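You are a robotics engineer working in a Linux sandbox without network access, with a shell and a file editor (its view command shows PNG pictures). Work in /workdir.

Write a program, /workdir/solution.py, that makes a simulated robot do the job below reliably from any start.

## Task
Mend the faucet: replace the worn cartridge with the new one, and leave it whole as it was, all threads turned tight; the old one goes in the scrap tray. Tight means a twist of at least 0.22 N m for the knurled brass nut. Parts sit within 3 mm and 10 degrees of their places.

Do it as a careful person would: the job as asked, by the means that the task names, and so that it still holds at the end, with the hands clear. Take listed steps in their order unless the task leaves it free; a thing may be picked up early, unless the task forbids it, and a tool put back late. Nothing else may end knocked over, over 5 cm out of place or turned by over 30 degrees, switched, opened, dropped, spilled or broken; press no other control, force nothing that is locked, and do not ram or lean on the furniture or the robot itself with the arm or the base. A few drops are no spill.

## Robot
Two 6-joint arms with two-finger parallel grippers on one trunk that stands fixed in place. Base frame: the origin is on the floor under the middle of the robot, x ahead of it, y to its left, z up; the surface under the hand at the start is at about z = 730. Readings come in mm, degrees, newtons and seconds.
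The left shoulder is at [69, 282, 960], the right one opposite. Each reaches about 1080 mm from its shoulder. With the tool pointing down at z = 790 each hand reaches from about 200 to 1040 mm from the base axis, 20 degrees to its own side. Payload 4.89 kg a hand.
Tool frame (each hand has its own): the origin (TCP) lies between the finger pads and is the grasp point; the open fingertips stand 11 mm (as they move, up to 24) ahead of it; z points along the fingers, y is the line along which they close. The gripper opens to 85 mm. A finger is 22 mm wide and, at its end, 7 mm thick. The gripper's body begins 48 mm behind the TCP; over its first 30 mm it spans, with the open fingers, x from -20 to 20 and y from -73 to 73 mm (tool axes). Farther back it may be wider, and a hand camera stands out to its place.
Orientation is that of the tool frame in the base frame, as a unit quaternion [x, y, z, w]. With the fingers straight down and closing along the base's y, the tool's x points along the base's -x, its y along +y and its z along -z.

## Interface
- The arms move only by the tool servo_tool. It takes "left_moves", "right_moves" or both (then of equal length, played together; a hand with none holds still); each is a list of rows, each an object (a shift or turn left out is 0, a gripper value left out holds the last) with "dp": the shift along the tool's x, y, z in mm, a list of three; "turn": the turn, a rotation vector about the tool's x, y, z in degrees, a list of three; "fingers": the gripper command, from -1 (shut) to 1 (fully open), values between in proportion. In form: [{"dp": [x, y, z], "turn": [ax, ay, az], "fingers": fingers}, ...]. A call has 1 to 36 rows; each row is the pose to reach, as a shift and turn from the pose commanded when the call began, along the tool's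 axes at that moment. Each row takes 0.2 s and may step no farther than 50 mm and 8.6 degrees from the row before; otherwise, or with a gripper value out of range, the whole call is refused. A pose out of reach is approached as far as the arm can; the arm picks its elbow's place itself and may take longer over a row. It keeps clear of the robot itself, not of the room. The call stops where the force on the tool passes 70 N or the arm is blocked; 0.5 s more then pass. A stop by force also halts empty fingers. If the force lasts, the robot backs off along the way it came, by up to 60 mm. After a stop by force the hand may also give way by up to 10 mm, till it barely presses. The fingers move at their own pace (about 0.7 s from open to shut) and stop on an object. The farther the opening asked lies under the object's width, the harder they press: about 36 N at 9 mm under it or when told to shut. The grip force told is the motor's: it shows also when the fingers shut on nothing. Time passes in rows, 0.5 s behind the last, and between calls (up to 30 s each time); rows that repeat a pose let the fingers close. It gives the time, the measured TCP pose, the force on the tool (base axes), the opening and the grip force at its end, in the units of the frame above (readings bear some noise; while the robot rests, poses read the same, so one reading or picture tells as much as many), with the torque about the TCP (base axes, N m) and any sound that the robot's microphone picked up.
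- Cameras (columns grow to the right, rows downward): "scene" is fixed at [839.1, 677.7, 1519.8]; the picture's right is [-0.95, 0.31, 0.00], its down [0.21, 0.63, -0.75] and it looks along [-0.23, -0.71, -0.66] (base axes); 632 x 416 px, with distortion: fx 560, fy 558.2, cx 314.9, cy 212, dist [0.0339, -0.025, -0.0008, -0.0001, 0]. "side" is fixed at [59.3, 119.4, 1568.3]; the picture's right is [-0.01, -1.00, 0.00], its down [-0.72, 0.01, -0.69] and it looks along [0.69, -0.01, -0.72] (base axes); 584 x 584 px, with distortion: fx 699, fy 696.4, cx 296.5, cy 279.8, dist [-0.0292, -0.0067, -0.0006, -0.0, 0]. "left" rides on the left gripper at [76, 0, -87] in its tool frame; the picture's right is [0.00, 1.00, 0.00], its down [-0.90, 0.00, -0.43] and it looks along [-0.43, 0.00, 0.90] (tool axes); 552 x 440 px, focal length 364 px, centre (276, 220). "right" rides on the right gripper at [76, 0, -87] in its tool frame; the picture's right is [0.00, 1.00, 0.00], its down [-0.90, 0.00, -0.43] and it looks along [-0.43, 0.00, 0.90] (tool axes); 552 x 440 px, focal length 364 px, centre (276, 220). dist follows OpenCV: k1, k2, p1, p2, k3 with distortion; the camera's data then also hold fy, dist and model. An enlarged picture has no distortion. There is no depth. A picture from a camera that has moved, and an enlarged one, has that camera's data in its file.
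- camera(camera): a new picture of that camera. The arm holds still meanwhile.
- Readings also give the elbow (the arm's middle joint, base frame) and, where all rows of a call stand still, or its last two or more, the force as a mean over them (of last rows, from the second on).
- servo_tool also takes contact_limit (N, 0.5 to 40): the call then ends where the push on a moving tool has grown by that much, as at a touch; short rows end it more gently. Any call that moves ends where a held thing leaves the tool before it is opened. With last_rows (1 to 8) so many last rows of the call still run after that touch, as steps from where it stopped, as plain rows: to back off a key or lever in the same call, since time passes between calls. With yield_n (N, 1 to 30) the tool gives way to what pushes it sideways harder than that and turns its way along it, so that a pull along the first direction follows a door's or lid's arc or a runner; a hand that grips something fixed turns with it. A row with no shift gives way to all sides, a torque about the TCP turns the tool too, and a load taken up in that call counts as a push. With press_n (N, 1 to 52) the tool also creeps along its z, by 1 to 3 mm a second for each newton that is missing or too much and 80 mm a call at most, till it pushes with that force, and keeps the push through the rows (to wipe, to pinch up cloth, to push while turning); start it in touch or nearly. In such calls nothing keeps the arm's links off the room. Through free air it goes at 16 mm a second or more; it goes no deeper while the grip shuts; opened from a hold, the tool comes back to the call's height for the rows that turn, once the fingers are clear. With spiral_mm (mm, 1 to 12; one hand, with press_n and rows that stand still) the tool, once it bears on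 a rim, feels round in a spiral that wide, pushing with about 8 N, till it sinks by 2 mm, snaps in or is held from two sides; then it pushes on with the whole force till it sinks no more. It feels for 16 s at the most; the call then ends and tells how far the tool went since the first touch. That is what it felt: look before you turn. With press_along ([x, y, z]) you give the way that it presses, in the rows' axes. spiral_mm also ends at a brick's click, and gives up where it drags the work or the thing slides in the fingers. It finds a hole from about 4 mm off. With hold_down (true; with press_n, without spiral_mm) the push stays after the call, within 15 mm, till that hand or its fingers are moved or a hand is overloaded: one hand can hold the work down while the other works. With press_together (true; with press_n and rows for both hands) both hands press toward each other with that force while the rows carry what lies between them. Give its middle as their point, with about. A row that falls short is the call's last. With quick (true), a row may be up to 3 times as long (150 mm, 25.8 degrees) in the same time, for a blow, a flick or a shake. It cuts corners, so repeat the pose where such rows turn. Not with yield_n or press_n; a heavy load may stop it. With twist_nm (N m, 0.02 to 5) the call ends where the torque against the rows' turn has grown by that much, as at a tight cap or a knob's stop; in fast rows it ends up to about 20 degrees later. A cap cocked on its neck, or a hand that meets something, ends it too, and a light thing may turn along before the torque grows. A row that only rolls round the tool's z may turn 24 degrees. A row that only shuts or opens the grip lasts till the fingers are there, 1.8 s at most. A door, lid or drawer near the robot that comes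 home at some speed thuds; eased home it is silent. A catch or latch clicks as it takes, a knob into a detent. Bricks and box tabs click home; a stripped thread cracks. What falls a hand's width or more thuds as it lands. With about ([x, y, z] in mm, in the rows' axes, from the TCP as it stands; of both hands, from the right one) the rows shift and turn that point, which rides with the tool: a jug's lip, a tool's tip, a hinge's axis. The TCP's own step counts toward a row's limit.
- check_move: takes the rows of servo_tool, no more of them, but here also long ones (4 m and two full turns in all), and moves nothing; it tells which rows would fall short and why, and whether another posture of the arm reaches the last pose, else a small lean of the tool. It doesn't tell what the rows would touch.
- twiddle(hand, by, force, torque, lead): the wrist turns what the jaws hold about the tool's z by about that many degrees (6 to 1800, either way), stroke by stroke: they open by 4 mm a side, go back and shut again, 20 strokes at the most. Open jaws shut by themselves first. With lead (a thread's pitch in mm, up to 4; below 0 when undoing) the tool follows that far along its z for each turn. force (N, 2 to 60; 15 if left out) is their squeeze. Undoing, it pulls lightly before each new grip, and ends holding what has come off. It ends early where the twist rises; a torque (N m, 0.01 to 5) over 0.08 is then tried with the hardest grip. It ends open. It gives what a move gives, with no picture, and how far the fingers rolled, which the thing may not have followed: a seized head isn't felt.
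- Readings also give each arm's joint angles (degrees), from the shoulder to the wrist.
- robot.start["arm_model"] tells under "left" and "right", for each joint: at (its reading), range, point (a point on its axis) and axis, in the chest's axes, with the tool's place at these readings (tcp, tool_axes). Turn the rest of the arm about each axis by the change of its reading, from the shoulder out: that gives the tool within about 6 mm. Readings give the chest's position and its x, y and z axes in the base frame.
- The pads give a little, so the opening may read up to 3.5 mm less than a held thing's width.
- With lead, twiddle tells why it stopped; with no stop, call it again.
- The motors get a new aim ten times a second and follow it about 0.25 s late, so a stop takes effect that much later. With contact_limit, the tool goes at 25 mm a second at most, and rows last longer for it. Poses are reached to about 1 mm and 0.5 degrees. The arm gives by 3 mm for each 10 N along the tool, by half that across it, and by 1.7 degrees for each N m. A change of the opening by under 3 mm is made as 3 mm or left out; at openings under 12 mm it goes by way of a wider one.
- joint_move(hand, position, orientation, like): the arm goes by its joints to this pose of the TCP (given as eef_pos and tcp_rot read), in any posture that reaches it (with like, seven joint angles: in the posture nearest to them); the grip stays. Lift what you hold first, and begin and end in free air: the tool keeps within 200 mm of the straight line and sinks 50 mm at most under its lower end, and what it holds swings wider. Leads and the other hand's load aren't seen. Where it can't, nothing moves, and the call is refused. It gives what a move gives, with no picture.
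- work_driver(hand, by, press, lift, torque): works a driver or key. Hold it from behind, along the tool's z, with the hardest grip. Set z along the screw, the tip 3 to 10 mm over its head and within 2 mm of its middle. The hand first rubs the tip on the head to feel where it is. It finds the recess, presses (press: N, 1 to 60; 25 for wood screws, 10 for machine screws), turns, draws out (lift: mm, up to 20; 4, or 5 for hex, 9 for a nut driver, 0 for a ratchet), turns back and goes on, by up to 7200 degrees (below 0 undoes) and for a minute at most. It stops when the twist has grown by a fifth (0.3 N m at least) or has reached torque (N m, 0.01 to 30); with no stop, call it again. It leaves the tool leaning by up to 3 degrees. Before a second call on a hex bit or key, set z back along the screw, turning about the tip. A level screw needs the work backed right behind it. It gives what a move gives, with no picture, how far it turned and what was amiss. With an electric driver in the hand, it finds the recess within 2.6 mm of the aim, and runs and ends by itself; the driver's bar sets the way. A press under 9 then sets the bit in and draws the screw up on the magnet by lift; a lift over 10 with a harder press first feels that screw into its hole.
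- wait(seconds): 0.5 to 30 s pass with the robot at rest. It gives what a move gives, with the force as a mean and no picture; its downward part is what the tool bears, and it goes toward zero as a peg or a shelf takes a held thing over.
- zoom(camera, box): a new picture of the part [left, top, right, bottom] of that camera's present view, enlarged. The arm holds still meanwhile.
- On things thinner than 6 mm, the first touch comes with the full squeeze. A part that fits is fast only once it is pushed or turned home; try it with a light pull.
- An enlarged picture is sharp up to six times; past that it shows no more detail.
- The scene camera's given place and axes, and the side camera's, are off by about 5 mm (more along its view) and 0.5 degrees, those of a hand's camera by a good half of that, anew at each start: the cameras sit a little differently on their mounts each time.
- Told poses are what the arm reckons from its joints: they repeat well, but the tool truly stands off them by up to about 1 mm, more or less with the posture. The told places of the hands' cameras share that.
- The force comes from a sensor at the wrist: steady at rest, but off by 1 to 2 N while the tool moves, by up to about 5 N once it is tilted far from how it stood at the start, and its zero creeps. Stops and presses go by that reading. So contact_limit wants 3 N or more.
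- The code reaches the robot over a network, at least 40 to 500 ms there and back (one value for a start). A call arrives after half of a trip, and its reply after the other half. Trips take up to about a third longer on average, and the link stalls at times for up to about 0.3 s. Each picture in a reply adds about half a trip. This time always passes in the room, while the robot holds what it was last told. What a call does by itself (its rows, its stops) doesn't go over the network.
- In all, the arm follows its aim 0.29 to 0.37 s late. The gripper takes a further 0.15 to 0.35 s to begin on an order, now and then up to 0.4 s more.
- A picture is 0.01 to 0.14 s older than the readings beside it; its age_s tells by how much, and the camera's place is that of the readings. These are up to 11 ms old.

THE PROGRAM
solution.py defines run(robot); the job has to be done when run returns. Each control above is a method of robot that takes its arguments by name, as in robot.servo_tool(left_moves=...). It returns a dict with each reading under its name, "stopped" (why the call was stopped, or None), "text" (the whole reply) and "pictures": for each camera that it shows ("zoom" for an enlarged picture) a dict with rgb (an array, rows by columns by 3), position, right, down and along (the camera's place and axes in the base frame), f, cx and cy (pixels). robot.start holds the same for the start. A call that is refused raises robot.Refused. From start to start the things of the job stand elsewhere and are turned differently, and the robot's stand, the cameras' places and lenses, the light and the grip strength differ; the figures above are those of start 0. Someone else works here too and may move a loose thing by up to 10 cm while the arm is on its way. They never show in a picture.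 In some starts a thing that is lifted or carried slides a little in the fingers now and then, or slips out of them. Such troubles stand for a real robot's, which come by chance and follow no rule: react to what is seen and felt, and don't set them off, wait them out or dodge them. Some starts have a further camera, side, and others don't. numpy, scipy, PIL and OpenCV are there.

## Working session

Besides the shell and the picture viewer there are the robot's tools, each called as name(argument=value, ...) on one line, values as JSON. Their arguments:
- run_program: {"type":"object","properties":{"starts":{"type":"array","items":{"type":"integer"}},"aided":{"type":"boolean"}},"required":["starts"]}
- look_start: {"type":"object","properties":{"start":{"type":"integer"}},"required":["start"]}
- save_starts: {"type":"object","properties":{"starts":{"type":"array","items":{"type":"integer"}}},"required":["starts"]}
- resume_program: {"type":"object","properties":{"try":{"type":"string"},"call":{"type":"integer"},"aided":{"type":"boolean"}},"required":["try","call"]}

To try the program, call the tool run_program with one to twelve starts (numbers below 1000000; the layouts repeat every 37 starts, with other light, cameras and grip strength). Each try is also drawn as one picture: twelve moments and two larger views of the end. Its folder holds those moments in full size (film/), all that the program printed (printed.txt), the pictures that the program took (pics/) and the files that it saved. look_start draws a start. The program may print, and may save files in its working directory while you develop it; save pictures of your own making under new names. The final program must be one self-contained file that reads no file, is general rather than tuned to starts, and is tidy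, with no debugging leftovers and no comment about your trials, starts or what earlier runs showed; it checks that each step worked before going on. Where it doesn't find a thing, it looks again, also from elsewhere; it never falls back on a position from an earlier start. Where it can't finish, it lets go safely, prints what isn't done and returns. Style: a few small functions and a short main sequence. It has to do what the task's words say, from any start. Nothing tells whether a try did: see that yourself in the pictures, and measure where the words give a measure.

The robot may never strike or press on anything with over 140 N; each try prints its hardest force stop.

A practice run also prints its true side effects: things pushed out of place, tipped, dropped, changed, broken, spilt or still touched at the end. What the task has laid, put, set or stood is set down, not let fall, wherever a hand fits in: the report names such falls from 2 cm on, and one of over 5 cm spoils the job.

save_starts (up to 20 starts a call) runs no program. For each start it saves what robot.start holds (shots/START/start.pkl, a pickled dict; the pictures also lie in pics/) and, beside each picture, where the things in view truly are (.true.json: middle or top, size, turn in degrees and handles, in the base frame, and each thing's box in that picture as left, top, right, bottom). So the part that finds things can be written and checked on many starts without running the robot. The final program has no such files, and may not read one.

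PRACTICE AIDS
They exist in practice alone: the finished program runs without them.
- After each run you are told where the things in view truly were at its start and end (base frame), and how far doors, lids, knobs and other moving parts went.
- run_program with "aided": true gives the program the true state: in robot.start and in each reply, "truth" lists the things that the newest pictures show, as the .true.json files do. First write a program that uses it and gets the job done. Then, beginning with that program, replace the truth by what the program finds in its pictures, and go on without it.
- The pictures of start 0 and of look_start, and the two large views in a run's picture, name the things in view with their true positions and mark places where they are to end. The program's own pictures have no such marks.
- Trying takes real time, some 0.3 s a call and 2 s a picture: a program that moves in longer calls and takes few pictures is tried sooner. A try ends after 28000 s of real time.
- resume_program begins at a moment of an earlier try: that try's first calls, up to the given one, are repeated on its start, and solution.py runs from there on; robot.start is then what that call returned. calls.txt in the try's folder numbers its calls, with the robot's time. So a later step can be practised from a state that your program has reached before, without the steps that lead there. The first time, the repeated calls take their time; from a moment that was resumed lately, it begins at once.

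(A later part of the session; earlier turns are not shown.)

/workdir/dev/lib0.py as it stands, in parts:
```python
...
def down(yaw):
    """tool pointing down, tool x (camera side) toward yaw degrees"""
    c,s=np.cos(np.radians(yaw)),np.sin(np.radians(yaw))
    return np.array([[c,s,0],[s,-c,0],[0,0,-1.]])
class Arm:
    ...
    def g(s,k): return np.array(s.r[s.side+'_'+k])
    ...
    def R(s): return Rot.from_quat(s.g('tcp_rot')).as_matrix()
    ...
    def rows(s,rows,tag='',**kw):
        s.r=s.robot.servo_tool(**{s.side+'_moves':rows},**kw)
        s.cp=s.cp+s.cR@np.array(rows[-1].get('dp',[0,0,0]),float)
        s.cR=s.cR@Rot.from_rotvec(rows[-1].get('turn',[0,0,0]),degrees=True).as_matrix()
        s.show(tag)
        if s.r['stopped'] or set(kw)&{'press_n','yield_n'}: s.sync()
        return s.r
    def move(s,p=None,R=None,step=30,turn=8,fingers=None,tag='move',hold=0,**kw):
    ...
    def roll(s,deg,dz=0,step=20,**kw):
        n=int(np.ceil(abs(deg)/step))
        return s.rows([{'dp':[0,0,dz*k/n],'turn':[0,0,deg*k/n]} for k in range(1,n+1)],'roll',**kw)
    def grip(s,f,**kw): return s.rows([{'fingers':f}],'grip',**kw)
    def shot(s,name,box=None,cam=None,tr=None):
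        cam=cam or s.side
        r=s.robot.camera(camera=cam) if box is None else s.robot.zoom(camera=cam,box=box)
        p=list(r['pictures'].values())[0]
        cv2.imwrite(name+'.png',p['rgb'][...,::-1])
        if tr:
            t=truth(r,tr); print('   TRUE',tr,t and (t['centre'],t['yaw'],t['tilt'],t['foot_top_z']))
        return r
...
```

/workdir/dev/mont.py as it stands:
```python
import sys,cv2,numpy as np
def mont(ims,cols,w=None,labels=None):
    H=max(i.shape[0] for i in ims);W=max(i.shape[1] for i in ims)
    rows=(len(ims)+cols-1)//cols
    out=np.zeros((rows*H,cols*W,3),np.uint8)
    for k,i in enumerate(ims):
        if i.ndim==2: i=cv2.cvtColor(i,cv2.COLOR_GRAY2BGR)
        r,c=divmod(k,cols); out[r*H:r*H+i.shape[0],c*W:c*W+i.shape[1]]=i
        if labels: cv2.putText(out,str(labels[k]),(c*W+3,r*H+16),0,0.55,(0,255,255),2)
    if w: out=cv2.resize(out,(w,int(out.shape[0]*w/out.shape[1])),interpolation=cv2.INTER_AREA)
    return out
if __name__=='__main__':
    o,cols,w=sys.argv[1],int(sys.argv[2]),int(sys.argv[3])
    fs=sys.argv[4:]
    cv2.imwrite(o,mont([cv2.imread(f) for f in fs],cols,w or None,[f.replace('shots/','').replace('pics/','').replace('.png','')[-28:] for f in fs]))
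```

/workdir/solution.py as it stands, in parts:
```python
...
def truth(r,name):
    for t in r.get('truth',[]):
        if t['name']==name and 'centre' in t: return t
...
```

```bash
cd /workdir; head -14 runs/009_start0/printed.txt | cut -c1-230; sed -n '100,150p' runs/009_start0/calls.txt | tr '\n' ';'; echo; sed -n '100,150p' runs/008_start0/calls.txt | tr '\n' ';'; ls runs/009_start0/film runs/009_start0/pics | tr '\n' ' '
```

```text
grip    t=400 p=[686.2 106.8 899.6] e=[0.  0.  0.1] yaw=-42.1 F=[-0.4 -0.2 -0.4] Tz=0.02 gap=85.1 gf=0.1 q7=153.5 
move    t=402 p=[685.8 107.1 929.7] e=[ 0.2  0.7 -0.3] yaw=-42.1 F=[ 0.8 -1.1 -0.6] Tz=0.0 gap=85.1 gf=0.1 q7=153.5 
move    t=403 p=[686.5 108.6 929.7] e=[ 0.9  2.2 -0.3] yaw=-20.1 F=[ 0.  -0.6 -1. ] Tz=0.01 gap=85.1 gf=0.0 q7=175.2 ['left hand out of reach, approached as far as the arm can: row 4 (row 4: joint 6 at its end (1 is at the should'
move    t=404 p=[682.  100.6 930.3] e=[-97.6 -69.2   0.3] yaw=-20.5 F=[ 0.2 -0.2  0.1] Tz=0.0 gap=85.1 gf=0.1 q7=175.4 ['left hand out of reach, approached as far as the arm can: row 1 (row 1: joint 6 at its end (1 is at the shoul
move    t=406 p=[686.2  98.1 827.7] e=[-93.4 -71.7  37.7] yaw=-20.3 F=[-3.9  1.7  7.8] Tz=0.13 gap=85.1 gf=0.1 q7=175.9 ['stops so far: 1, the hardest at 76 N', 'stopped in row 5 (left hand): the force on the tool passed its limit
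move    t=407 p=[694.1 102.1 828.9] e=[-85.5 -67.7  76.9] yaw=-20.2 F=[-10.5  -0.9  11.2] Tz=0.12 gap=85.1 gf=0.1 q7=176.3 ['stops so far: 2, the hardest at 88 N', 'stopped in row 5 (left hand): the force on the tool passed its li
grip    t=410 p=[694.4 102.5 829.1] e=[0.3 0.4 0.2] yaw=-20.4 F=[-8.8  3.7 10. ] Tz=-0.5 gap=49.6 gf=35.2 q7=175.8 ['stops so far: 2, the hardest at 88 N']
move    t=411 p=[694.6 102.6 828.7] e=[ -85.   -67.2 -101.3] yaw=-20.7 F=[-2.1 -1.3  4. ] Tz=0.32 gap=49.3 gf=35.5 q7=175.4 ['stops so far: 3, the hardest at 88 N', 'stopped in row 3 (left hand): the force on the tool passed its l
   TRUE faucet handle ([806.0, 143.0, 758.0], -135.0, 0, [730.0, 785.0])
move    t=412 p=[694.3 102.8 829. ] e=[   8.7   -3.6 -101. ] yaw=-21.0 F=[ 5.8 -5.8 -3.9] Tz=0.34 gap=49.3 gf=35.9 q7=175.1 ['stops so far: 4, the hardest at 88 N', 'stopped in row 3 (left hand): the force on the tool passed its l
move    t=413 p=[694.1 102.7 829.5] e=[  8.5  -3.7 -75.5] yaw=-21.1 F=[ 8.4 -3.4 -5.4] Tz=-0.23 gap=49.3 gf=35.2 q7=174.8 ['stops so far: 5, the hardest at 88 N', 'stopped in row 3 (left hand): the force on the tool passed its lim
   TRUE faucet handle ([806.0, 143.0, 758.0], -135.0, 0, [730.0, 785.0])
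move    t=414 p=[694.  102.9 829.6] e=[  8.4  -3.5 -30.4] yaw=-21.3 F=[ 2.8 -3.6 -0.5] Tz=0.44 gap=49.3 gf=35.5 q7=174.4 ['stops so far: 5, the hardest at 88 N', 'stopped in row 3 (left hand): the force on the tool changed by as m
   TRUE faucet handle ([806.0, 143.0, 758.0], -135.0, 0, [730.0, 785.0])
100 329.6 s servo_tool;101 330.7 s servo_tool;102 331.8 s servo_tool;103 332.9 s servo_tool;104 334.0 s servo_tool;105 334.1 s camera;106 335.1 s servo_tool;107 336.4 s servo_tool;108 337.4 s servo_tool;109 339.2 s servo_tool;110 340.9 s servo_tool;111 342.4 s servo_tool;112 344.4 s servo_tool;113 346.4 s servo_tool;114 346.5 s camera;115 348.3 s servo_tool;116 351.0 s servo_tool;117 351.9 s servo_tool;118 352.0 s camera;119 353.5 s servo_tool;120 353.7 s camera;121 354.8 s servo_tool;122 362.7 s servo_tool;123 362.8 s camera;124 365.4 s servo_tool;125 369.0 s servo_tool;126 371.1 s servo_tool;127 372.2 s servo_tool;128 373.3 s servo_tool;129 373.4 s camera;130 375.1 s servo_tool;131 376.2 s servo_tool;132 378.1 s servo_tool;133 379.2 s servo_tool;134 385.2 s servo_tool;135 385.3 s camera;136 388.1 s servo_tool;137 391.6 s servo_tool;138 393.5 s servo_tool;139 394.6 s servo_tool;140 395.7 s servo_tool;141 395.8 s camera;142 397.2 s servo_tool;143 398.5 s servo_tool;144 400.4 s servo_tool;145 401.6 s servo_tool;146 403.1 s servo_tool;147 404.0 s servo_tool;148 405.9 s servo_tool;149 407.4 s servo_tool;150 409.5 s servo_tool;
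100 329.6 s servo_tool;101 330.7 s servo_tool;102 331.8 s servo_tool;103 332.9 s servo_tool;104 334.0 s servo_tool;105 334.1 s camera;106 335.1 s servo_tool;107 336.4 s servo_tool;108 337.4 s servo_tool;109 339.2 s servo_tool;110 340.9 s servo_tool;111 342.4 s servo_tool;112 344.4 s servo_tool;113 346.2 s servo_tool;114 346.3 s camera;115 348.1 s servo_tool;116 350.8 s servo_tool;117 351.8 s servo_tool;118 351.9 s camera;119 356.8 s servo_tool;120 356.9 s camera;121 358.1 s servo_tool;122 364.8 s servo_tool;123 364.9 s camera;124 366.6 s servo_tool;125 370.2 s servo_tool;126 372.3 s servo_tool;127 373.4 s servo_tool;128 380.9 s servo_tool;129 381.0 s camera;130 382.8 s servo_tool;131 386.3 s servo_tool;132 388.4 s servo_tool;133 389.5 s servo_tool;134 397.5 s servo_tool;135 397.6 s camera;136 398.9 s servo_tool;137 402.4 s servo_tool;138 404.4 s servo_tool;139 405.5 s servo_tool;140 408.1 s servo_tool;141 408.1 s camera;142 409.5 s servo_tool;143 410.8 s servo_tool;144 410.9 s camera;runs/009_start0/film: 00_336s.png 01_336s.png 02_355s.png 03_355s.png 04_375s.png 05_375s.png 06_396s.png 07_396s.png 08_417s.png 09_417s.png 10_434s.png 11_434s.png  runs/009_start0/pics: 177_left.json 177_left.png 180_left.json 180_left.png 182_left.json 182_left.png 184_left.json 184_left.png 187_left.json 187_left.png 189_left.json 189_left.png 191_left.json 191_left.png 193_left.json 193_left.png 195_left.json 195_left.png 197_left.json 197_left.png 199_left.json 199_left.png 201_left.json 201_left.png 208_left.json 208_left.png 
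```

View /workdir/runs/009_start0/film.png

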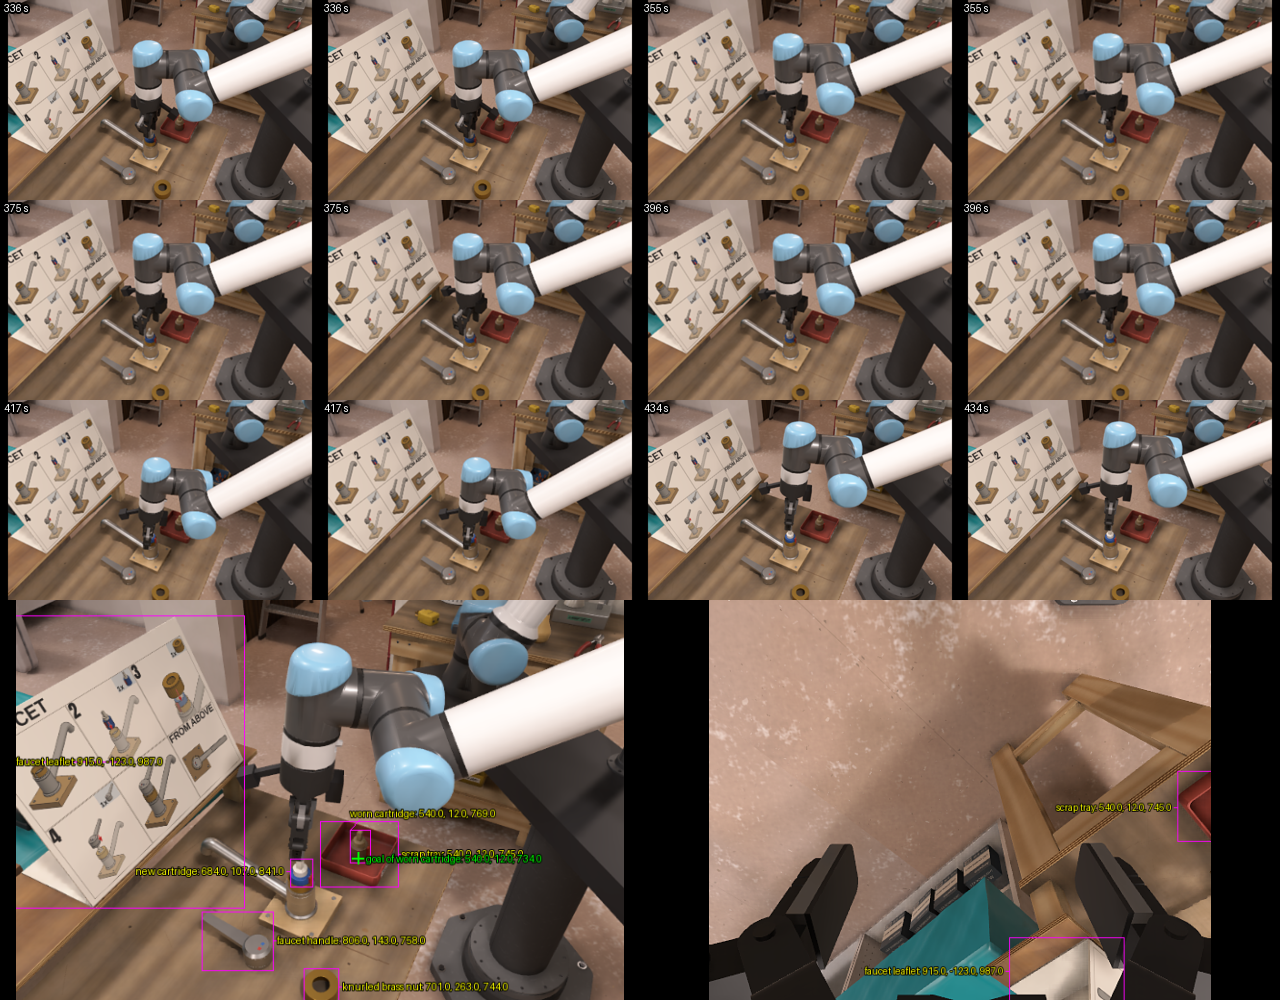

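```bash
cd /workdir; cat > dev/util.py <<'E'
import json,pickle,glob,numpy as np,cv2
from mont import mont
np.set_printoptions(suppress=True,precision=2,linewidth=200)
def start(s): return pickle.load(open(f'/workdir/shots/{s}/start.pkl','rb'))
def things(s):
    th={}
    for f in glob.glob(f'/workdir/shots/{s}/pics/*.true.json'):
        for t in json.load(open(f))['things']:
            if 'centre' in t: th[t['name']]=t
    return th
def loadpic(path):
    p={k:(np.array(v) if isinstance(v,list) else v) for k,v in json.load(open(path+'.json')).items()}
    p['rgb']=cv2.imread(path+'.png')[...,::-1].copy(); return p
def proj(p,X):
    d=(np.asarray(X,float)-p['position'])@np.array([p['right'],p['down'],p['along']]).T
    x,y=d[...,0]/d[...,2],d[...,1]/d[...,2]
    if 'dist' in p:
        k1,k2,p1,p2,k3=p['dist']; r=x*x+y*y; g=1+k1*r+k2*r*r
        x,y=x*g+2*p1*x*y+p2*(r+2*x*x),y*g+p1*(r+2*y*y)+2*p2*x*y
    return np.stack([x*p['f']+p['cx'],y*p.get('fy',p['f'])+p['cy']],-1)
def Rz(a):
    c,s=np.cos(np.radians(a)),np.sin(np.radians(a)); return np.array([[c,-s,0],[s,c,0],[0,0,1.]])
E
cat > dev/rect.py <<'E'
from util import *
ims=[]
for s,cam in [(0,'side'),(7,'side'),(3,'scene')]:
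    d=start(s); n=things(s)['knurled brass nut']; c=np.array(n['centre']); c[2]=730; R=Rz(n['yaw']-90)
    x,y=np.mgrid[-350:300,-420:400]
    X=np.stack([x,y,0*x],-1)@R.T+c
    uv=proj(d['pictures'][cam],X).astype('f4')
    im=cv2.remap(d['pictures'][cam]['rgb'][...,::-1],uv[...,0],uv[...,1],1)
    for k in range(-300,300,100): cv2.line(im,(0,k+350),(820,k+350),(0,255,0) if k==0 else (200,200,200),1)
    for k in range(-400,400,100): cv2.line(im,(k+420,0),(k+420,650),(0,255,0) if k==0 else (200,200,200),1)
    if s==0:
      for s2 in range(36):
        t=things(s2); n=t['knurled brass nut']
        for nm,col in (('new cartridge',(255,128,0)),('scrap tray',(0,0,255))):
            if nm in t:
                q=Rz(n['yaw']-90).T@(np.array(t[nm]['centre'])-n['centre']); cv2.circle(im,(int(q[1]+420),int(q[0]+350)),4,col,-1)
    ims.append(im)
cv2.imwrite('m1.png',mont(ims,3,1900))
E
cd dev; python3 rect.py
```

```text
(no output)
```

View /workdir/dev/m1.png

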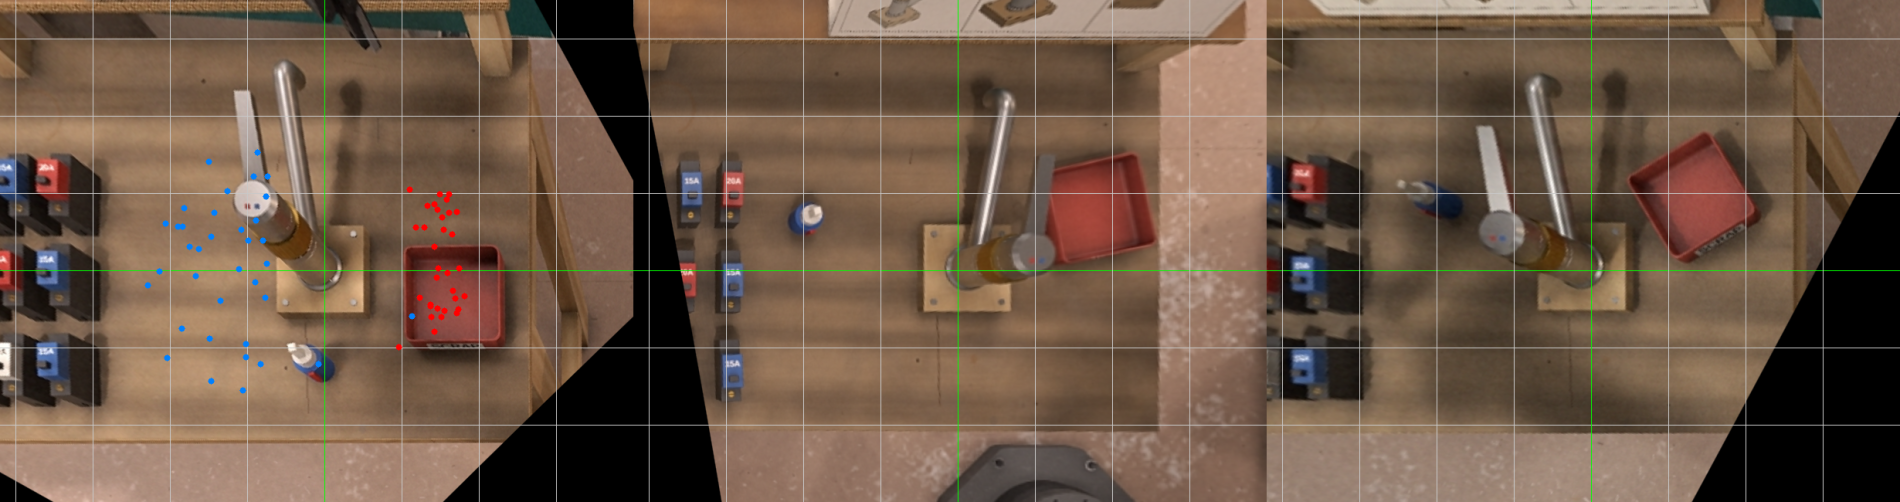

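```bash
cd /workdir; cat > dev/e5.py <<'E'
def run(robot):
    a=Arm(robot,'left'); 
    c=np.array([685.6,106.4]); R=down(135)
    N='knurled brass nut'; H='faucet handle'
    n=np.array([689.3,249.3])
    a.move([*n,930],R,fingers=0.8); a.move([*n,790]); a.move([*n,755],step=10)
    a.grip(-1)
    a.move([*n,930]); a.shot('a0',tr=N)
    if a.r['stopped'] or a.g('finger_gap')<40: return
    a.move([*c,930]); a.move([*c,905]); 
    if a.r['stopped'] or a.g('finger_gap')<40: return
    a.move([*c,835],step=3,contact_limit=5); a.grip(0.6); a.shot('a2',tr=N)
    a.move([*c,847]); a.roll(a.g('joint angles')[6]-160); a.grip(-1)
    for k in range(3):
        a.rows([{'dp':[0,0,1.5]}]*2,'pre')
        r=a.roll(320 if k<2 else 250,dz=1.33,step=16)
        a.shot('a3',tr=N)
        a.grip(0.6); a.roll(-320 if k<2 else -250,dz=-1.5,step=23); a.grip(-1)
    out=[]
    show=a.show; a.show=lambda t:None
    for k in range(70):
        a.rows([{'turn':[0,0,5 if abs(a.g('torque')[2])<0.1 else 2]}]*3,'tight')
        out.append((round(float(a.yaw),1),float(a.g('torque')[2])))
        if 'heard' in a.r['text']: print(a.r['text'][-100:])
        if abs(a.g('torque')[2])>1.0: break
    a.show=show
    print(out)
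    a.shot('a4',tr=N)
    a.grip(1); a.move([*c,930]); a.roll(a.g('joint angles')[6]+29); a.move(R=R)
    h=np.array([779.6,169.8])
    a.move([*h,930]); a.move([*h,790]); a.move([*h,752],step=10); a.grip(-1)
    a.move([*h,930]); a.shot('a0',tr=H)
    if a.r['stopped'] or a.g('finger_gap')<40: return
    a.move([*c,930]); a.move([*c,905]); a.shot('a1',tr=H)
    a.move([*c,860],step=2,contact_limit=5); a.shot('a2',tr=H)
    for k in range(8):
        a.rows([{'dp':[0,0,2]}]*2,'push')
    a.move(a.p)
    for k in range(2): a.rows([{'dp':[0,0,-1.2]}]*2,'pull')
    a.move(a.p)
    a.grip(1); a.move([*c,930]); a.shot('a4',tr=H)
E
cat dev/lib0.py dev/e5.py > solution.py
```

```text
(no output)
```

resume_program(try="007_start0", call=108, aided=true)

```text
start 0: the program ran to its end; ended at 529 s after 133 calls; force stops 0; side effects: none; picture: runs/010_start0/film.png
truly, at the start (base frame, mm): new cartridge middle [605.0, 197.0, 765.0], turned -121.0 degrees; knurled brass nut middle [686.0, 106.0, 831.0], turned -135.0 degrees; faucet handle middle [713.0, 79.0, 874.0], turned -135.0 degrees; scrap tray top [540.0, 12.0, 734.0], turned -135.0 degrees; scrap tray middle [540.0, 12.0, 745.0], turned -135.0 degrees; faucet leaflet middle [915.0, -123.0, 987.0], turned -135.0 degrees; blue breaker middle [810.0, 414.0, 764.0], turned -133.0 degrees; white breaker middle [850.0, 454.0, 764.0], turned -136.0 degrees; blue breaker middle [887.0, 336.0, 764.0], turned -135.0 degrees
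truly, at the end (base frame, mm): new cartridge middle [685.0, 107.0, 841.0], turned -137.0 degrees; knurled brass nut middle [686.0, 106.0, 831.0], turned -32.0 degrees; faucet handle middle [713.0, 79.0, 875.0], turned -135.0 degrees; worn cartridge middle [540.0, 12.0, 769.0], turned -135.0 degrees; scrap tray top [540.0, 12.0, 734.0], turned -135.0 degrees; scrap tray middle [540.0, 12.0, 745.0], turned -135.0 degrees; faucet leaflet middle [915.0, -123.0, 987.0], turned -135.0 degrees; blue breaker middle [887.0, 336.0, 764.0], turned -135.0 degrees; red breaker middle [965.0, 258.0, 764.0], turned -137.0 degrees; red breaker middle [928.0, 376.0, 764.0], turned -135.0 degrees; blue breaker middle [1001.0, 293.0, 764.0], turned -134.0 degrees
 e=[-0.5 -0.3  0.5] yaw=135.0 F=[ 0.  -0.6 -1.5] Tz=0.02 gap=47.9 gf=35.9 q7=-35.8 
   TRUE faucet handle ([806.0, 143.0, 936.0], -135.0, 0, [908.0, 963.0])
move    t=509 p=[685.1 106.3 929.5] e=[-0.5 -0.1 -0.5] yaw=135.0 F=[ 0.7 -0.1 -1. ] Tz=0.02 gap=47.9 gf=35.0 q7=-29.3 
move    t=510 p=[684.8 106.3 905.2] e=[-0.8 -0.1  0.2] yaw=135.0 F=[ 0.8 -0.6 -0.8] Tz=0.01 gap=47.9 gf=35.6 q7=-29.3 
   TRUE faucet handle ([712.0, 79.0, 908.0], -135.0, 3, [877.0, 939.0])
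move    t=513 p=[685.8 105.4 885.1] e=[ 0.2 -1.  25.1] yaw=135.0 F=[ 3.2 -2.8 -2.9] Tz=-0.01 gap=47.9 gf=35.3 q7=-29.3 ['stopped in row 13 (left hand): the force on the tool changed by as much as was asked; the commanded pose now l']
   TRUE faucet handle ([713.0, 78.0, 888.0], -135.0, 3, [857.0, 918.0])
push    t=514 p=[685.8 105.5 885.1] e=[-0.   0.1  2. ] yaw=135.0 F=[ 3.2 -4.  -0.3] Tz=-0.01 gap=47.9 gf=35.5 q7=-29.3 
push    t=516 p=[685.8 105.8 883.1] e=[-0.   0.4  2. ] yaw=135.0 F=[ 3.5 -4.   0. ] Tz=-0.01 gap=47.9 gf=35.0 q7=-29.3 
push    t=517 p=[685.7 105.5 881.2] e=[-0.1  0.1  2.1] yaw=135.0 F=[ 3.3 -1.9  0.5] Tz=-0.01 gap=47.9 gf=35.7 q7=-29.3 
push    t=518 p=[685.8 105.5 879.6] e=[-0.   0.1  2.5] yaw=135.0 F=[ 3.6 -3.8  1. ] Tz=0.0 gap=47.9 gf=35.5 q7=-29.3 
push    t=519 p=[685.7 105.7 877.5] e=[-0.2  0.3  2.4] yaw=135.0 F=[ 3.7 -3.5  1.1] Tz=-0.01 gap=47.9 gf=35.3 q7=-29.3 
push    t=520 p=[685.9 105.6 875.3] e=[0.  0.2 2.2] yaw=135.0 F=[ 3.5 -3.7  0.7] Tz=0.0 gap=47.9 gf=35.9 q7=-29.3 
push    t=521 p=[685.8 105.5 873.6] e=[-0.1  0.1  2.5] yaw=135.0 F=[ 3.1 -2.2  0. ] Tz=0.0 gap=47.9 gf=35.5 q7=-29.3 
push    t=522 p=[686.  105.5 871.2] e=[0.1 0.1 2.1] yaw=135.0 F=[ 3.7 -2.3  0. ] Tz=0.01 gap=47.9 gf=34.9 q7=-29.3 
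move    t=523 p=[686.1 105.6 872.2] e=[0.1 0.1 1. ] yaw=135.0 F=[ 3.8 -2.3 -2.8] Tz=0.01 gap=47.9 gf=35.3 q7=-29.3 
pull    t=524 p=[685.9 105.6 872.8] e=[-0.1  0.1  0.4] yaw=135.0 F=[ 4.1 -2.4 -3.7] Tz=-0.01 gap=47.9 gf=35.7 q7=-29.3 
pull    t=525 p=[685.9 105.5 873.2] e=[-0.1  0.  -0.4] yaw=135.0 F=[ 3.8 -4.8 -4.1] Tz=-0.01 gap=47.9 gf=35.1 q7=-29.3 
move    t=526 p=[685.9 105.5 873.3] e=[0.  0.  0.1] yaw=135.0 F=[ 3.9 -4.7 -4.2] Tz=-0.01 gap=47.9 gf=35.6 q7=-29.3 
grip    t=528 p=[685.9 105.4 873.5] e=[ 0.  -0.1  0.3] yaw=135.0 F=[ 0.  -0.6  0.4] Tz=0.02 gap=85.1 gf=0.1 q7=-29.4 
move    t=529 p=[685.3 106.7 931.5] e=[-0.3  0.3  1.5] yaw=135.0 F=[ 0.9 -0.3 -0.1] Tz=0.0 gap=85.1 gf=0.0 q7=-29.4 
   TRUE faucet handle ([713.0, 79.0, 875.0], -135.0, 0, [847.0, 903.0])
```

```bash
cd /workdir; d=$(ls -d runs/* | tail -1); echo $d; grep -v "^grip\|^pre" $d/printed.txt | sed -n '3,26p' | cut -c1-900
```

```text
runs/010_start0
move    t=342 p=[690.1 249.1 755.2] e=[ 0.8 -0.2  0.2] yaw=135.2 F=[-0.5 -0.1  0.6] Tz=0.02 gap=76.4 gf=0.1 q7=-41.5 
move    t=346 p=[689.4 249.1 930.2] e=[ 0.1 -0.2  0.2] yaw=135.2 F=[-0.2 -0.3 -2.4] Tz=0.0 gap=54.0 gf=35.7 q7=-41.5 
   TRUE knurled brass nut ([689.0, 249.0, 919.0], -18.0, 0, [905.0, 933.0])
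move    t=348 p=[685.2 106.7 930.1] e=[-0.4  0.3  0.1] yaw=135.2 F=[ 0.2 -0.1 -1.8] Tz=0.01 gap=53.5 gf=34.4 q7=-29.3 
move    t=349 p=[685.7 106.5 905.4] e=[0.1 0.1 0.4] yaw=135.2 F=[ 0.6 -0.3 -1.1] Tz=0.03 gap=53.5 gf=35.0 q7=-29.3 
move    t=354 p=[686.1 106.2 847.8] e=[ 0.5 -0.2 12.8] yaw=135.2 F=[ 0.  -0.7  1.1] Tz=0.01 gap=53.5 gf=34.7 q7=-29.3 ['stopped in row 23 (left hand): the force on the tool changed by as much as was asked; the commanded pose now l']
   TRUE knurled brass nut ([686.0, 106.0, 836.0], -22.0, 0, [822.0, 850.0])
move    t=357 p=[685.2 106.8 846.8] e=[-0.4  0.4 -0.2] yaw=135.2 F=[ 0.6 -0.5  1.1] Tz=0.01 gap=68.0 gf=0.0 q7=-29.3 
roll    t=359 p=[685.3 106.9 847. ] e=[-0.3  0.5  0. ] yaw=-35.4 F=[ 0.2 -0.5  0.1] Tz=0.02 gap=68.0 gf=0.1 q7=160.2 
roll    t=367 p=[685.5 106.6 845.5] e=[-0.1  0.2  1.3] yaw=4.6 F=[-0.5  0.   4.7] Tz=0.05 gap=52.4 gf=35.5 q7=-159.8 
   TRUE knurled brass nut ([686.0, 106.0, 835.0], 19.0, 0, [821.0, 849.0])
roll    t=373 p=[685.4 106.5 845.6] e=[-0.2  0.1 -0.1] yaw=-35.5 F=[-0.6 -0.5  0.2] Tz=0.02 gap=67.5 gf=0.0 q7=160.2 
roll    t=380 p=[685.5 106.7 844.4] e=[-0.1  0.3  1.6] yaw=4.6 F=[-1.1  0.1  4.9] Tz=0.06 gap=53.5 gf=35.7 q7=-159.8 
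   TRUE knurled brass nut ([686.0, 106.0, 833.0], 58.0, 0, [819.0, 847.0])
roll    t=386 p=[685.6 106.7 844.4] e=[-0.   0.3  0.1] yaw=-35.6 F=[ 0.1 -0.8  0.4] Tz=0.02 gap=68.0 gf=0.1 q7=160.0 
roll    t=393 p=[685.9 106.5 842.9] e=[0.3 0.1 1.4] yaw=74.5 F=[ 1.8 -0.3  5.3] Tz=0.04 gap=53.5 gf=35.9 q7=-90.0 
   TRUE knurled brass nut ([686.0, 106.0, 832.0], 169.0, 0, [818.0, 846.0])
roll    t=398 p=[685.3 106.6 842.5] e=[-0.3  0.2 -0.5] yaw=-35.4 F=[-0.3 -0.4 -0.5] Tz=0.02 gap=68.3 gf=0.0 q7=160.2 
[(-40.5, 0.05), (-45.6, 0.02), (-50.6, -0.02), (-55.4, 0.06), (-60.5, 0.02), (-65.5, 0.03), (-70.7, 0.03), (-75.6, 0.04), (-80.7, 0.05), (-85.5, 0.04), (-90.6, 0.05), (-95.4, 0.05), (-100.6, 0.04), (-105.5, 0.01), (-110.4, 0.06), (-115.6, 0.06), (-120.6, 0.03), (-125.5, 0.04), (-130.5, 0.03), (-135.6, -0.01), (-140.5, 0.02), (-145.4, 0.04), (-150.5, 0.03), (-155.8, 0.06), (-160.5, 0.05), (-165.6, 0.06), (-170.7, 0.05), (-175.6, 0.06), (179.5, 0.05), (174.5, 0.02), (169.6, 0.06), (164.4, -0.01), (159.6, 0.05), (154.3, -0.03), (149.6, 0.02), (144.5, 0.17), (142.7, 0.02), (138.2, 0.17), (136.4, 0.69), (134.5, 0.76), (132.7, 0.9), (130.8, 0.72), (128.7, 0.83), (126.7, 0.79), (124.5, 0.59), (122.3, 0.64), (120.4, 0.39), (118.0, 0.4), (115.8, 0.44), (114.2, 0.42), (111.9, 0.29), (109.6, 0.1), (107.5, 0.06), (103.8, 0.86), (101.9, 0.94), (99.8, 0.83), (97.8, 0.76), (95.7, 0.67), (93.4, 0.64), (
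   TRUE knurled brass nut ([686.0, 106.0, 831.0], -32.0, 0, [817.0, 845.0])
move    t=496 p=[684.8 106.1 929.8] e=[-0.8 -0.3 -0.2] yaw=67.4 F=[ 0.4 -0.7  0.1] Tz=0.01 gap=85.1 gf=0.1 q7=-96.9 
roll    t=498 p=[684.8 106.3 929.8] e=[-0.8 -0.1 -0.2] yaw=135.2 F=[ 0.3 -0.5  0.1] Tz=0.02 gap=85.1 gf=0.1 q7=-29.1 
move    t=498 p=[684.8 106.2 929.8] e=[-0.8 -0.2 -0.2] yaw=135.0 F=[ 0.4 -0.3  0.1] Tz=0.01 gap=85.1 gf=0.1 q7=-29.2 
move    t=500 p=[779.1 169.9 930.5] e=[-0.5  0.1  0.5] yaw=135.0 F=[-1.1 -0.8  0. ] Tz=0.02 gap=85.1 gf=0.1 q7=-35.9 
```

```bash
cd /workdir; mkdir -p src; cat > src/a_geometry.py <<'E'
import cv2
import numpy as np
from scipy.optimize import least_squares
from scipy.spatial.transform import Rotation


class Trouble(Exception):
    """A step that could not be done."""


# ---------------------------------------------------------------- poses (4 x 4 matrices, mm and degrees)

def shift(x=0.0, y=0.0, z=0.0):
    pose = np.eye(4)
    pose[:3, 3] = x, y, z
    return pose


def turn(x=0.0, y=0.0, z=0.0):
    pose = np.eye(4)
    pose[:3, :3] = Rotation.from_rotvec([x, y, z], degrees=True).as_matrix()
    return pose


def apply(pose, points):
    return np.asarray(points, float) @ pose[:3, :3].T + pose[:3, 3]


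def rotvec(pose):
    return Rotation.from_matrix(pose[:3, :3]).as_rotvec(degrees=True)


def unit(v):
    return v / (np.linalg.norm(v, axis=-1, keepdims=True) + 1e-12)


def bearing(v):
    return np.degrees(np.arctan2(v[1], v[0]))


def wrap(angle):
    return (angle + 180) % 360 - 180


def apart(a, b):
    """The level distance between two poses."""
    return np.linalg.norm((a - b)[:2, 3])


def at_height(pose, z):
    return shift(z=z - pose[2, 3]) @ pose


inv = np.linalg.inv
DOWN = turn(x=180)
E
cat > src/c_hand.py <<'E'


# ---------------------------------------------------------------- one arm

class Hand:
    """An arm with its gripper. It keeps the commanded pose, from which servo_tool counts its rows."""

    def __init__(self, robot, side):
        self.robot, self.side, self.told = robot, side, robot.start
        self.base = np.add(robot.start["chest position"], robot.start["arm_model"][side]["point"][0])
        self.aim = self.pose

    def reading(self, name):
        return np.array(self.told[f"{self.side}_{name}"])

    @property
    def pose(self):
        pose = shift(*self.reading("eef_pos"))
        pose[:3, :3] = Rotation.from_quat(self.reading("tcp_rot")).as_matrix()
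        return pose

    @property
    def gap(self):
        return float(self.reading("finger_gap"))

    def posture(self, pose):
        """For a tool pose: the reach to spare, the wrist's roll, the arm's bearing, and balls round the wrist."""
        side = 1 if self.side == "left" else -1
        wrist = pose[:3, 3] - 242 * pose[:3, 2]
        radius = np.linalg.norm((wrist - self.base)[:2])
        azimuth = bearing(wrist - self.base) + side * np.degrees(np.arcsin(134 / max(radius, 135)))
        out, across = turn(z=azimuth)[:3, :2].T
        link = unit(np.cross(pose[:3, 2], across))
        inner = wrist - 100 * link
        outer = inner + 127 * side * across
        spare = min(817 - np.hypot((inner - self.base) @ out, inner[2] - self.base[2]), radius - 300)
        roll = bearing([-link @ pose[:3, 0], -link @ pose[:3, 1]])
        return spare, roll, azimuth, np.c_[[wrist, inner, outer], [75, 70, 70]]

    def reaches(self, pose):
        spare, roll = self.posture(pose)[:2]
        return spare > 12 and abs(roll) < 165

    def path(self, goal, step):
        """Poses along the straight line to the goal; the wrist turns the way that keeps it off its end stop."""
        ends = []
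        for pose in (self.aim, goal):
            axis = np.cross([0, 0, -1], pose[:3, 2])
            lean = unit(axis) * np.degrees(np.arctan2(np.linalg.norm(axis), -pose[2, 2]))
            yaw = bearing((turn(*-lean) @ pose)[:, 0])
            _, roll, azimuth, _ = self.posture(pose)
            middle = azimuth + 180 + roll
            ends.append(np.r_[pose[:3, 3], lean, middle + wrap(yaw - middle)])
        change = ends[1] - ends[0]
        count = int(1.5 * max(np.linalg.norm(change[:3]) / step, np.linalg.norm(change[3:]) / 7.5)) + 1
        ease = np.arange(1, count + 1) / count
        places = ends[0] + np.outer(ease ** 2 * (3 - 2 * ease), change)
        return [shift(*p[:3]) @ turn(*p[3:6]) @ turn(z=p[6]) @ DOWN for p in places]

    def send(self, rows, **options):
        """One servo_tool call. Returns why it stopped early, or None."""
        self.told = self.robot.servo_tool(**{f"{self.side}_moves": rows}, **options)
        short = "out of reach" if "out of reach" in self.told["text"] else None
        stopped = self.told["stopped"] or short
        if stopped or "press_n" in options:
            self.aim = self.pose
        else:
            self.aim = self.aim @ shift(*rows[-1].get("dp", [])) @ turn(*rows[-1].get("turn", []))
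        return stopped

    def follow(self, poses, **options):
        for first in range(0, len(poses), 22):
            steps = [inv(self.aim) @ pose for pose in poses[first:first + 22]]
            stopped = self.send([{"dp": s[:3, 3].tolist(), "turn": rotvec(s).tolist()} for s in steps], **options)
            if stopped:
                return stopped

    def go(self, goal, step=40):
        """A move through free air."""
        stopped = self.follow(self.path(goal, step))
        if stopped:
            raise Trouble(f"a move was stopped: {stopped}")
        error = inv(self.aim) @ self.pose
        self.aim = self.aim @ shift(*error[:3, 3] / 2) @ turn(*rotvec(error) / 2)

    def settle(self, goal):
        """A move through free air that ends as close to the goal as the joints' friction lets it."""
        for _ in range(4):
            self.go(goal)
            error = inv(goal) @ self.pose
            if np.linalg.norm(error[:3, 3]) < 0.6 and np.linalg.norm(rotvec(error)) < 0.6:
                return

    def feel(self, drop, limit=5):
        """Goes straight down until it touches, by `drop` at the most. Returns whether it touched."""
        depths = np.linspace(0, drop, int(abs(drop) / 3) + 2)[1:]
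        return bool(self.follow([shift(z=-d) @ self.aim for d in depths], contact_limit=limit))

    def roll(self, angle, advance=0.0, step=20, **options):
        parts = np.linspace(0, 1, int(abs(angle) / step) + 2)[1:]
        return self.send([{"dp": [0, 0, advance * k], "turn": [0, 0, angle * k]} for k in parts], **options)

    def open(self, gap):
        self.send([{"fingers": min(gap / 42.5 - 1, 1.0)}])
E
cat > dev/log.py <<'E'


# ---- development wrapper
import pickle as _pickle, json as _json
np.set_printoptions(suppress=True,precision=2,linewidth=200)
class Logged:
    def __init__(s,robot):
        s._r=robot; s.start=robot.start; s.Refused=robot.Refused; s.log=[]; s.n=0; s.tag=''; s.truth={}; s.last=robot.start; s.f=open('trace.txt','w'); s.npic=0
        s.note(robot.start)
    def note(s,r):
        for t in r.get('truth',[]):
            if 'centre' in t: s.truth[t['name']]=t
    def __getattr__(s,name):
        fn=getattr(s._r,name)
        def call(**kw):
            import sys
            r=fn(**kw); s.n+=1; s.note(r)
            fr=sys._getframe(1); st=[]
            while fr and len(st)<7:
                st.append(fr.f_code.co_name); fr=fr.f_back
            st='<'.join(x for x in st if x not in('send','follow','run','<module>','call'))[:60]
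            if 'time' in r:
                s.last=r; side='left' if ('left_moves' in kw or kw.get('hand')=='left') else 'right' if ('right_moves' in kw or kw.get('hand')=='right') else getattr(s,'side','left')
                s.side=side
                g=lambda k:r[side+'_'+k]
                ex=[l[:150] for l in r['text'].split('\n') if not l.startswith(('time','left_','right_','chest','left joints','right joints'))]
                s.f.write(f"{s.n} t={r['time']:.0f} {st} {side[0]} p={g('eef_pos')} F={g('ft_force')} Tz={g('torque')[2]} gap={g('finger_gap')} gf={g('grasp_force')} q7={g('joint angles')[6]} {ex or ''}\n")
            elif r.get('pictures'):
                p=list(r['pictures'].values())[0]; s.npic+=1
                s.log.append(dict(n=s.n,k=s.npic,tag=s.tag,stack=st,kw=kw,truth=r.get('truth'),told={k:v for k,v in s.last.items() if k not in('pictures','text','truth','arm_model')},cam={k:v for k,v in p.items() if k!='rgb'}))
                s.f.write(f"{s.n} PIC {s.npic} {st} {s.tag} {kw} "+' | '.join(f"{t['name']} {t['centre']} {t['yaw']} t{t['tilt']}" for t in r.get('truth') or [] if 'centre' in t and t['name'] in ('new cartridge','worn cartridge','knurled brass nut','faucet handle'))+'\n')
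                _pickle.dump(s.log,open('log.pkl','wb'))
            s.f.flush()
            return r
        return call
_run=run
def run(robot):
    _run(Logged(robot))
E
cat > dev/e7.py <<'E'
def run(robot):
    T=robot.truth
    a=Hand(robot,'left'); b=Hand(robot,'right')
    n=T['knurled brass nut']; F=shift(*n['centre'][:2],730)@turn(z=n['yaw']-90)
    n=T['new cartridge']; C=shift(*n['centre'][:2],730)@turn(z=n['yaw']-90)
    CAM=np.eye(4); CAM[:3]=np.array([[0,1,0],[-0.9028,0,-0.43],[-0.43,0,0.9028],[76,0,-87]]).T
    def snap(X,size):
        cam=a.pose@CAM; d=apply(inv(cam),X); u=d[:2]/d[2]*364+[276,220]; w=size/d[2]*364/2
        robot.zoom(camera='left',box=[int(max(0,u[0]-w*1.25)),int(max(0,u[1]-w)),int(min(552,u[0]+w*1.25)),int(min(440,u[1]+w))])
    b.go(at_height(b.pose,1200)); b.go(shift(350,-400,1200)@turn(z=180)@DOWN)
    a.go(at_height(F,1000)@DOWN)
    print(a.posture(a.pose)[:3],a.reading('joint angles'))
    for yaw,z,dx,dy in [(0,930,0,0),(0,1010,-20,50),(90,930,20,0),(90,1010,0,-50),(-90,930,-20,0),(-90,1010,0,50),(160,930,0,0),(160,1010,20,-40)]:
        g=at_height(F,z)@turn(z=yaw)@DOWN@shift(dx,dy)
        if not a.reaches(g): print('skip',yaw); continue
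        a.go(g); robot.tag='cal'; snap(apply(F,[0,0,140]),110); robot.camera(camera='left')
        print(a.posture(a.pose)[:3],a.reading('joint angles'))
    a.go(at_height(F,1000)@DOWN)
    for P,h,size,yaw,pitch,back in [(F,90,260,90,35,170),(F,120,110,90,35,130),(F,120,110,0,35,130),(C,35,90,0,35,110),(C,35,90,-60,35,110),(C,35,90,0,0,110)]:
        g=P@shift(z=h)@turn(z=yaw)@turn(y=pitch)@DOWN@shift(z=-back)
        if not a.reaches(g): print('skip',yaw,pitch,a.posture(g)[:3]); continue
        a.go(at_height(g,1010)); a.go(g); robot.tag='side'; snap(apply(P,[0,0,h]),size)
        print(a.posture(a.pose)[:3],a.reading('joint angles'))
        a.go(at_height(g,1010))
    # the other gripper seen from the side
    a.go(shift(450,300,1100)@turn(z=90)@turn(y=55)@DOWN)
    b.go(shift(450,-150,950)@turn(z=180)@DOWN)
    robot.tag='grip'; robot.camera(camera='left'); b.open(10); robot.camera(camera='left')
    b.go(shift(450,-150,950)@turn(z=90)@DOWN); robot.camera(camera='left'); b.open(85); robot.camera(camera='left')
E
cat src/a_geometry.py src/c_hand.py dev/e7.py dev/log.py > solution.py
```

```text
(no output)
```

run_program(starts=[0,24], aided=true)

```text
start 0: the program ran to its end; ended at 106 s after 65 calls; force stops 0; side effects: none; picture: runs/011_start0/film.png
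truly, at the start (base frame, mm): new cartridge middle [605.0, 197.0, 765.0], turned -121.0 degrees; knurled brass nut middle [686.0, 106.0, 831.0], turned -135.0 degrees; faucet handle middle [713.0, 79.0, 874.0], turned -135.0 degrees; scrap tray top [540.0, 12.0, 734.0], turned -135.0 degrees; scrap tray middle [540.0, 12.0, 745.0], turned -135.0 degrees; faucet leaflet middle [915.0, -123.0, 987.0], turned -135.0 degrees; blue breaker middle [810.0, 414.0, 764.0], turned -133.0 degrees; white breaker middle [850.0, 454.0, 764.0], turned -136.0 degrees; blue breaker middle [887.0, 336.0, 764.0], turned -135.0 degrees
truly, at the end (base frame, mm): new cartridge middle [605.0, 197.0, 765.0], turned -121.0 degrees; knurled brass nut middle [686.0, 106.0, 831.0], turned -135.0 degrees; faucet handle middle [713.0, 79.0, 874.0], turned -135.0 degrees; scrap tray top [540.0, 12.0, 734.0], turned -135.0 degrees; scrap tray middle [540.0, 12.0, 745.0], turned -135.0 degrees
(np.float64(164.70811624492922), np.float64(-29.356259405080614), np.float64(-15.671854605591548)) [ 15.7  29.1   0.   74.1 103.1  90.2 -29.3]
(np.float64(191.79875920992447), np.float64(-29.259690078159657), np.float64(-15.662549917427281)) [ 15.7  32.    0.   80.2 112.   90.2 -29.2]
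(np.float64(128.05848389355162), np.float64(-32.082725541695396), np.float64(-12.839795867052883)) [ 12.8  33.8   0.   65.1  98.8  89.6 -32.1]
(np.float64(199.27593325686564), np.float64(61.931173418554316), np.float64(-17.00880002013971)) [ 17.   31.2   0.   81.8 113.   90.1  61.9]
(np.float64(117.87644712303427), np.float64(62.504829802181085), np.float64(-17.582534850669184)) [17.6 35.6  0.  62.3 98.  90.1 62.4]
(np.float64(198.48302355674673), np.float64(-117.68565586718603), np.float64(-17.03056513668055)) [  17.    31.1    0.    81.6  112.7   89.8 -117.7]
(np.float64(117.18338870358787), np.float64(-117.74643130126378), np.float64(-17.48104738600209)) [  17.5   35.6    0.    62.2   97.7   89.9 -117.7]
(np.float64(191.67354634309686), np.float64(130.59102312314727), np.float64(-15.586134322068515)) [ 15.6  32.    0.   80.3 112.2  90.1 130.6]
(np.float64(123.60386754970693), np.float64(129.82456260495374), np.float64(-14.819672540705595)) [ 14.8  34.5   0.   64.   98.5  90.1 129.8]
(np.float64(235.88195922643843), np.float64(77.35037746928504), np.float64(-34.66810225786448)) [ 34.7  29.1   0.   89.4 125.8 124.2  77.4]
(np.float64(235.7778113944786), np.float64(75.17524171880683), np.float64(-32.73978632993794)) [ 32.8  29.5   0.   89.5 127.4 124.   75.1]
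(np.float64(202.09183910667895), np.float64(-35.73589442616326), np.float64(-3.5767530468428177)) [  3.6  14.3   0.  117.8 159.8  67.9 -35.8]
(np.float64(90.98827787101897), np.float64(-28.34066306811737), np.float64(2.3698115988628423)) [ -2.4  17.8   0.  139.5 187.5  71.5 -28.4]
(np.float64(248.70980019518288), np.float64(-105.54250339705578), np.float64(11.873565830052268)) [ -11.9   22.5    0.   113.8  127.6   56.1 -105.6]
(np.float64(288.4488995985813), np.float64(-22.041944866771882), np.float64(-9.06149204740287)) [  9.1  22.2   0.  104.9 127.1  89.9 -22. ]

start 24: the program ran to its end; ended at 145 s after 70 calls; force stops 0; side effects: none; picture: runs/011_start24/film.png
truly, at the start (base frame, mm): new cartridge middle [623.0, 215.0, 765.0], turned 116.0 degrees; knurled brass nut middle [651.0, 71.0, 831.0], turned -135.0 degrees; faucet handle middle [677.0, 44.0, 874.0], turned -135.0 degrees; scrap tray top [604.0, -106.0, 734.0], turned -154.0 degrees; scrap tray middle [604.0, -106.0, 745.0], turned -154.0 degrees; faucet leaflet middle [879.0, -158.0, 987.0], turned -135.0 degrees; blue breaker middle [774.0, 378.0, 764.0], turned -133.0 degrees; blue breaker middle [852.0, 301.0, 764.0], turned -135.0 degrees; white breaker middle [815.0, 419.0, 764.0], turned -136.0 degrees; red breaker middle [892.0, 341.0, 764.0], turned -135.0 degrees; red breaker middle [856.0, 460.0, 764.0], turned -137.0 degrees
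truly, at the end (base frame, mm): new cartridge middle [623.0, 215.0, 765.0], turned 116.0 degrees; knurled brass nut middle [651.0, 71.0, 831.0], turned -135.0 degrees; faucet handle middle [677.0, 44.0, 874.0], turned -135.0 degrees; scrap tray top [604.0, -106.0, 734.0], turned -154.0 degrees; scrap tray middle [604.0, -106.0, 745.0], turned -154.0 degrees; faucet leaflet middle [879.0, -158.0, 987.0], turned -135.0 degrees
(np.float64(178.07811249981717), np.float64(-25.279638630679734), np.float64(-19.386927924999874)) [ 19.4  27.    0.   77.2 104.2  90.3 -25.3]
(np.float64(205.29628207169446), np.float64(-25.98091213687292), np.float64(-19.197343661021318)) [ 19.2  30.2   0.   83.2 113.3  89.7 -26. ]
(np.float64(143.3954369922726), np.float64(-28.935714753254313), np.float64(-16.24240638751212)) [ 16.3  31.4   0.   69.  100.3  89.7 -28.9]
(np.float64(210.7030557249891), np.float64(66.00561469825307), np.float64(-20.977865001350622)) [ 21.   29.5   0.   84.3 113.9  90.4  66.1]
(np.float64(129.97991237462566), np.float64(66.1018865012109), np.float64(-20.967639743682128)) [21.  33.5  0.  65.6 99.2 89.9 66.1]
(np.float64(211.01145706482635), np.float64(-114.1311520759268), np.float64(-20.8406798011722)) [  20.9   29.5    0.    84.2  113.8   90.1 -114. ]
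(np.float64(129.63507653759996), np.float64(-113.91758110280075), np.float64(-21.054250797214927)) [  21.1   33.7    0.    65.4   99.1   90.1 -113.8]
(np.float64(206.10381738430328), np.float64(133.87881141929282), np.float64(-19.22523979874388)) [ 19.2  30.1   0.   83.3 113.4  89.8 133.9]
(np.float64(135.82123107569828), np.float64(133.43715889147117), np.float64(-18.370016995944205)) [ 18.3  32.6   0.   67.1  99.4  90.3 133.4]
(np.float64(230.74429150640958), np.float64(83.03405355530298), np.float64(-39.058854026446724)) [ 39.1  29.2   0.   88.3 121.5 124.9  83. ]
(np.float64(234.50627444584654), np.float64(80.00560567599182), np.float64(-37.05113266205926)) [ 37.1  29.3   0.   89.1 124.1 124.7  80. ]
(np.float64(183.1455690446905), np.float64(-31.491454559861616), np.float64(-8.059610761498725)) [  8.1  12.3   0.  120.9 162.2  69.7 -31.5]
(np.float64(142.66811176215526), np.float64(-159.39738436091437), np.float64(1.3568631107863318)) [  -1.4   44.6    0.    68.9   80.9   76.1 -159.4]
(np.float64(99.67945394341655), np.float64(163.14347457843385), np.float64(-13.906577498659265)) [ 13.9  50.8   0.   57.2  74.6 101.7 163.2]
(np.float64(298.7640513237227), np.float64(-146.85390979787297), np.float64(-7.131117673199835)) [   7.1   23.4    0.   103.1  126.6   90.1 -146.8]
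```

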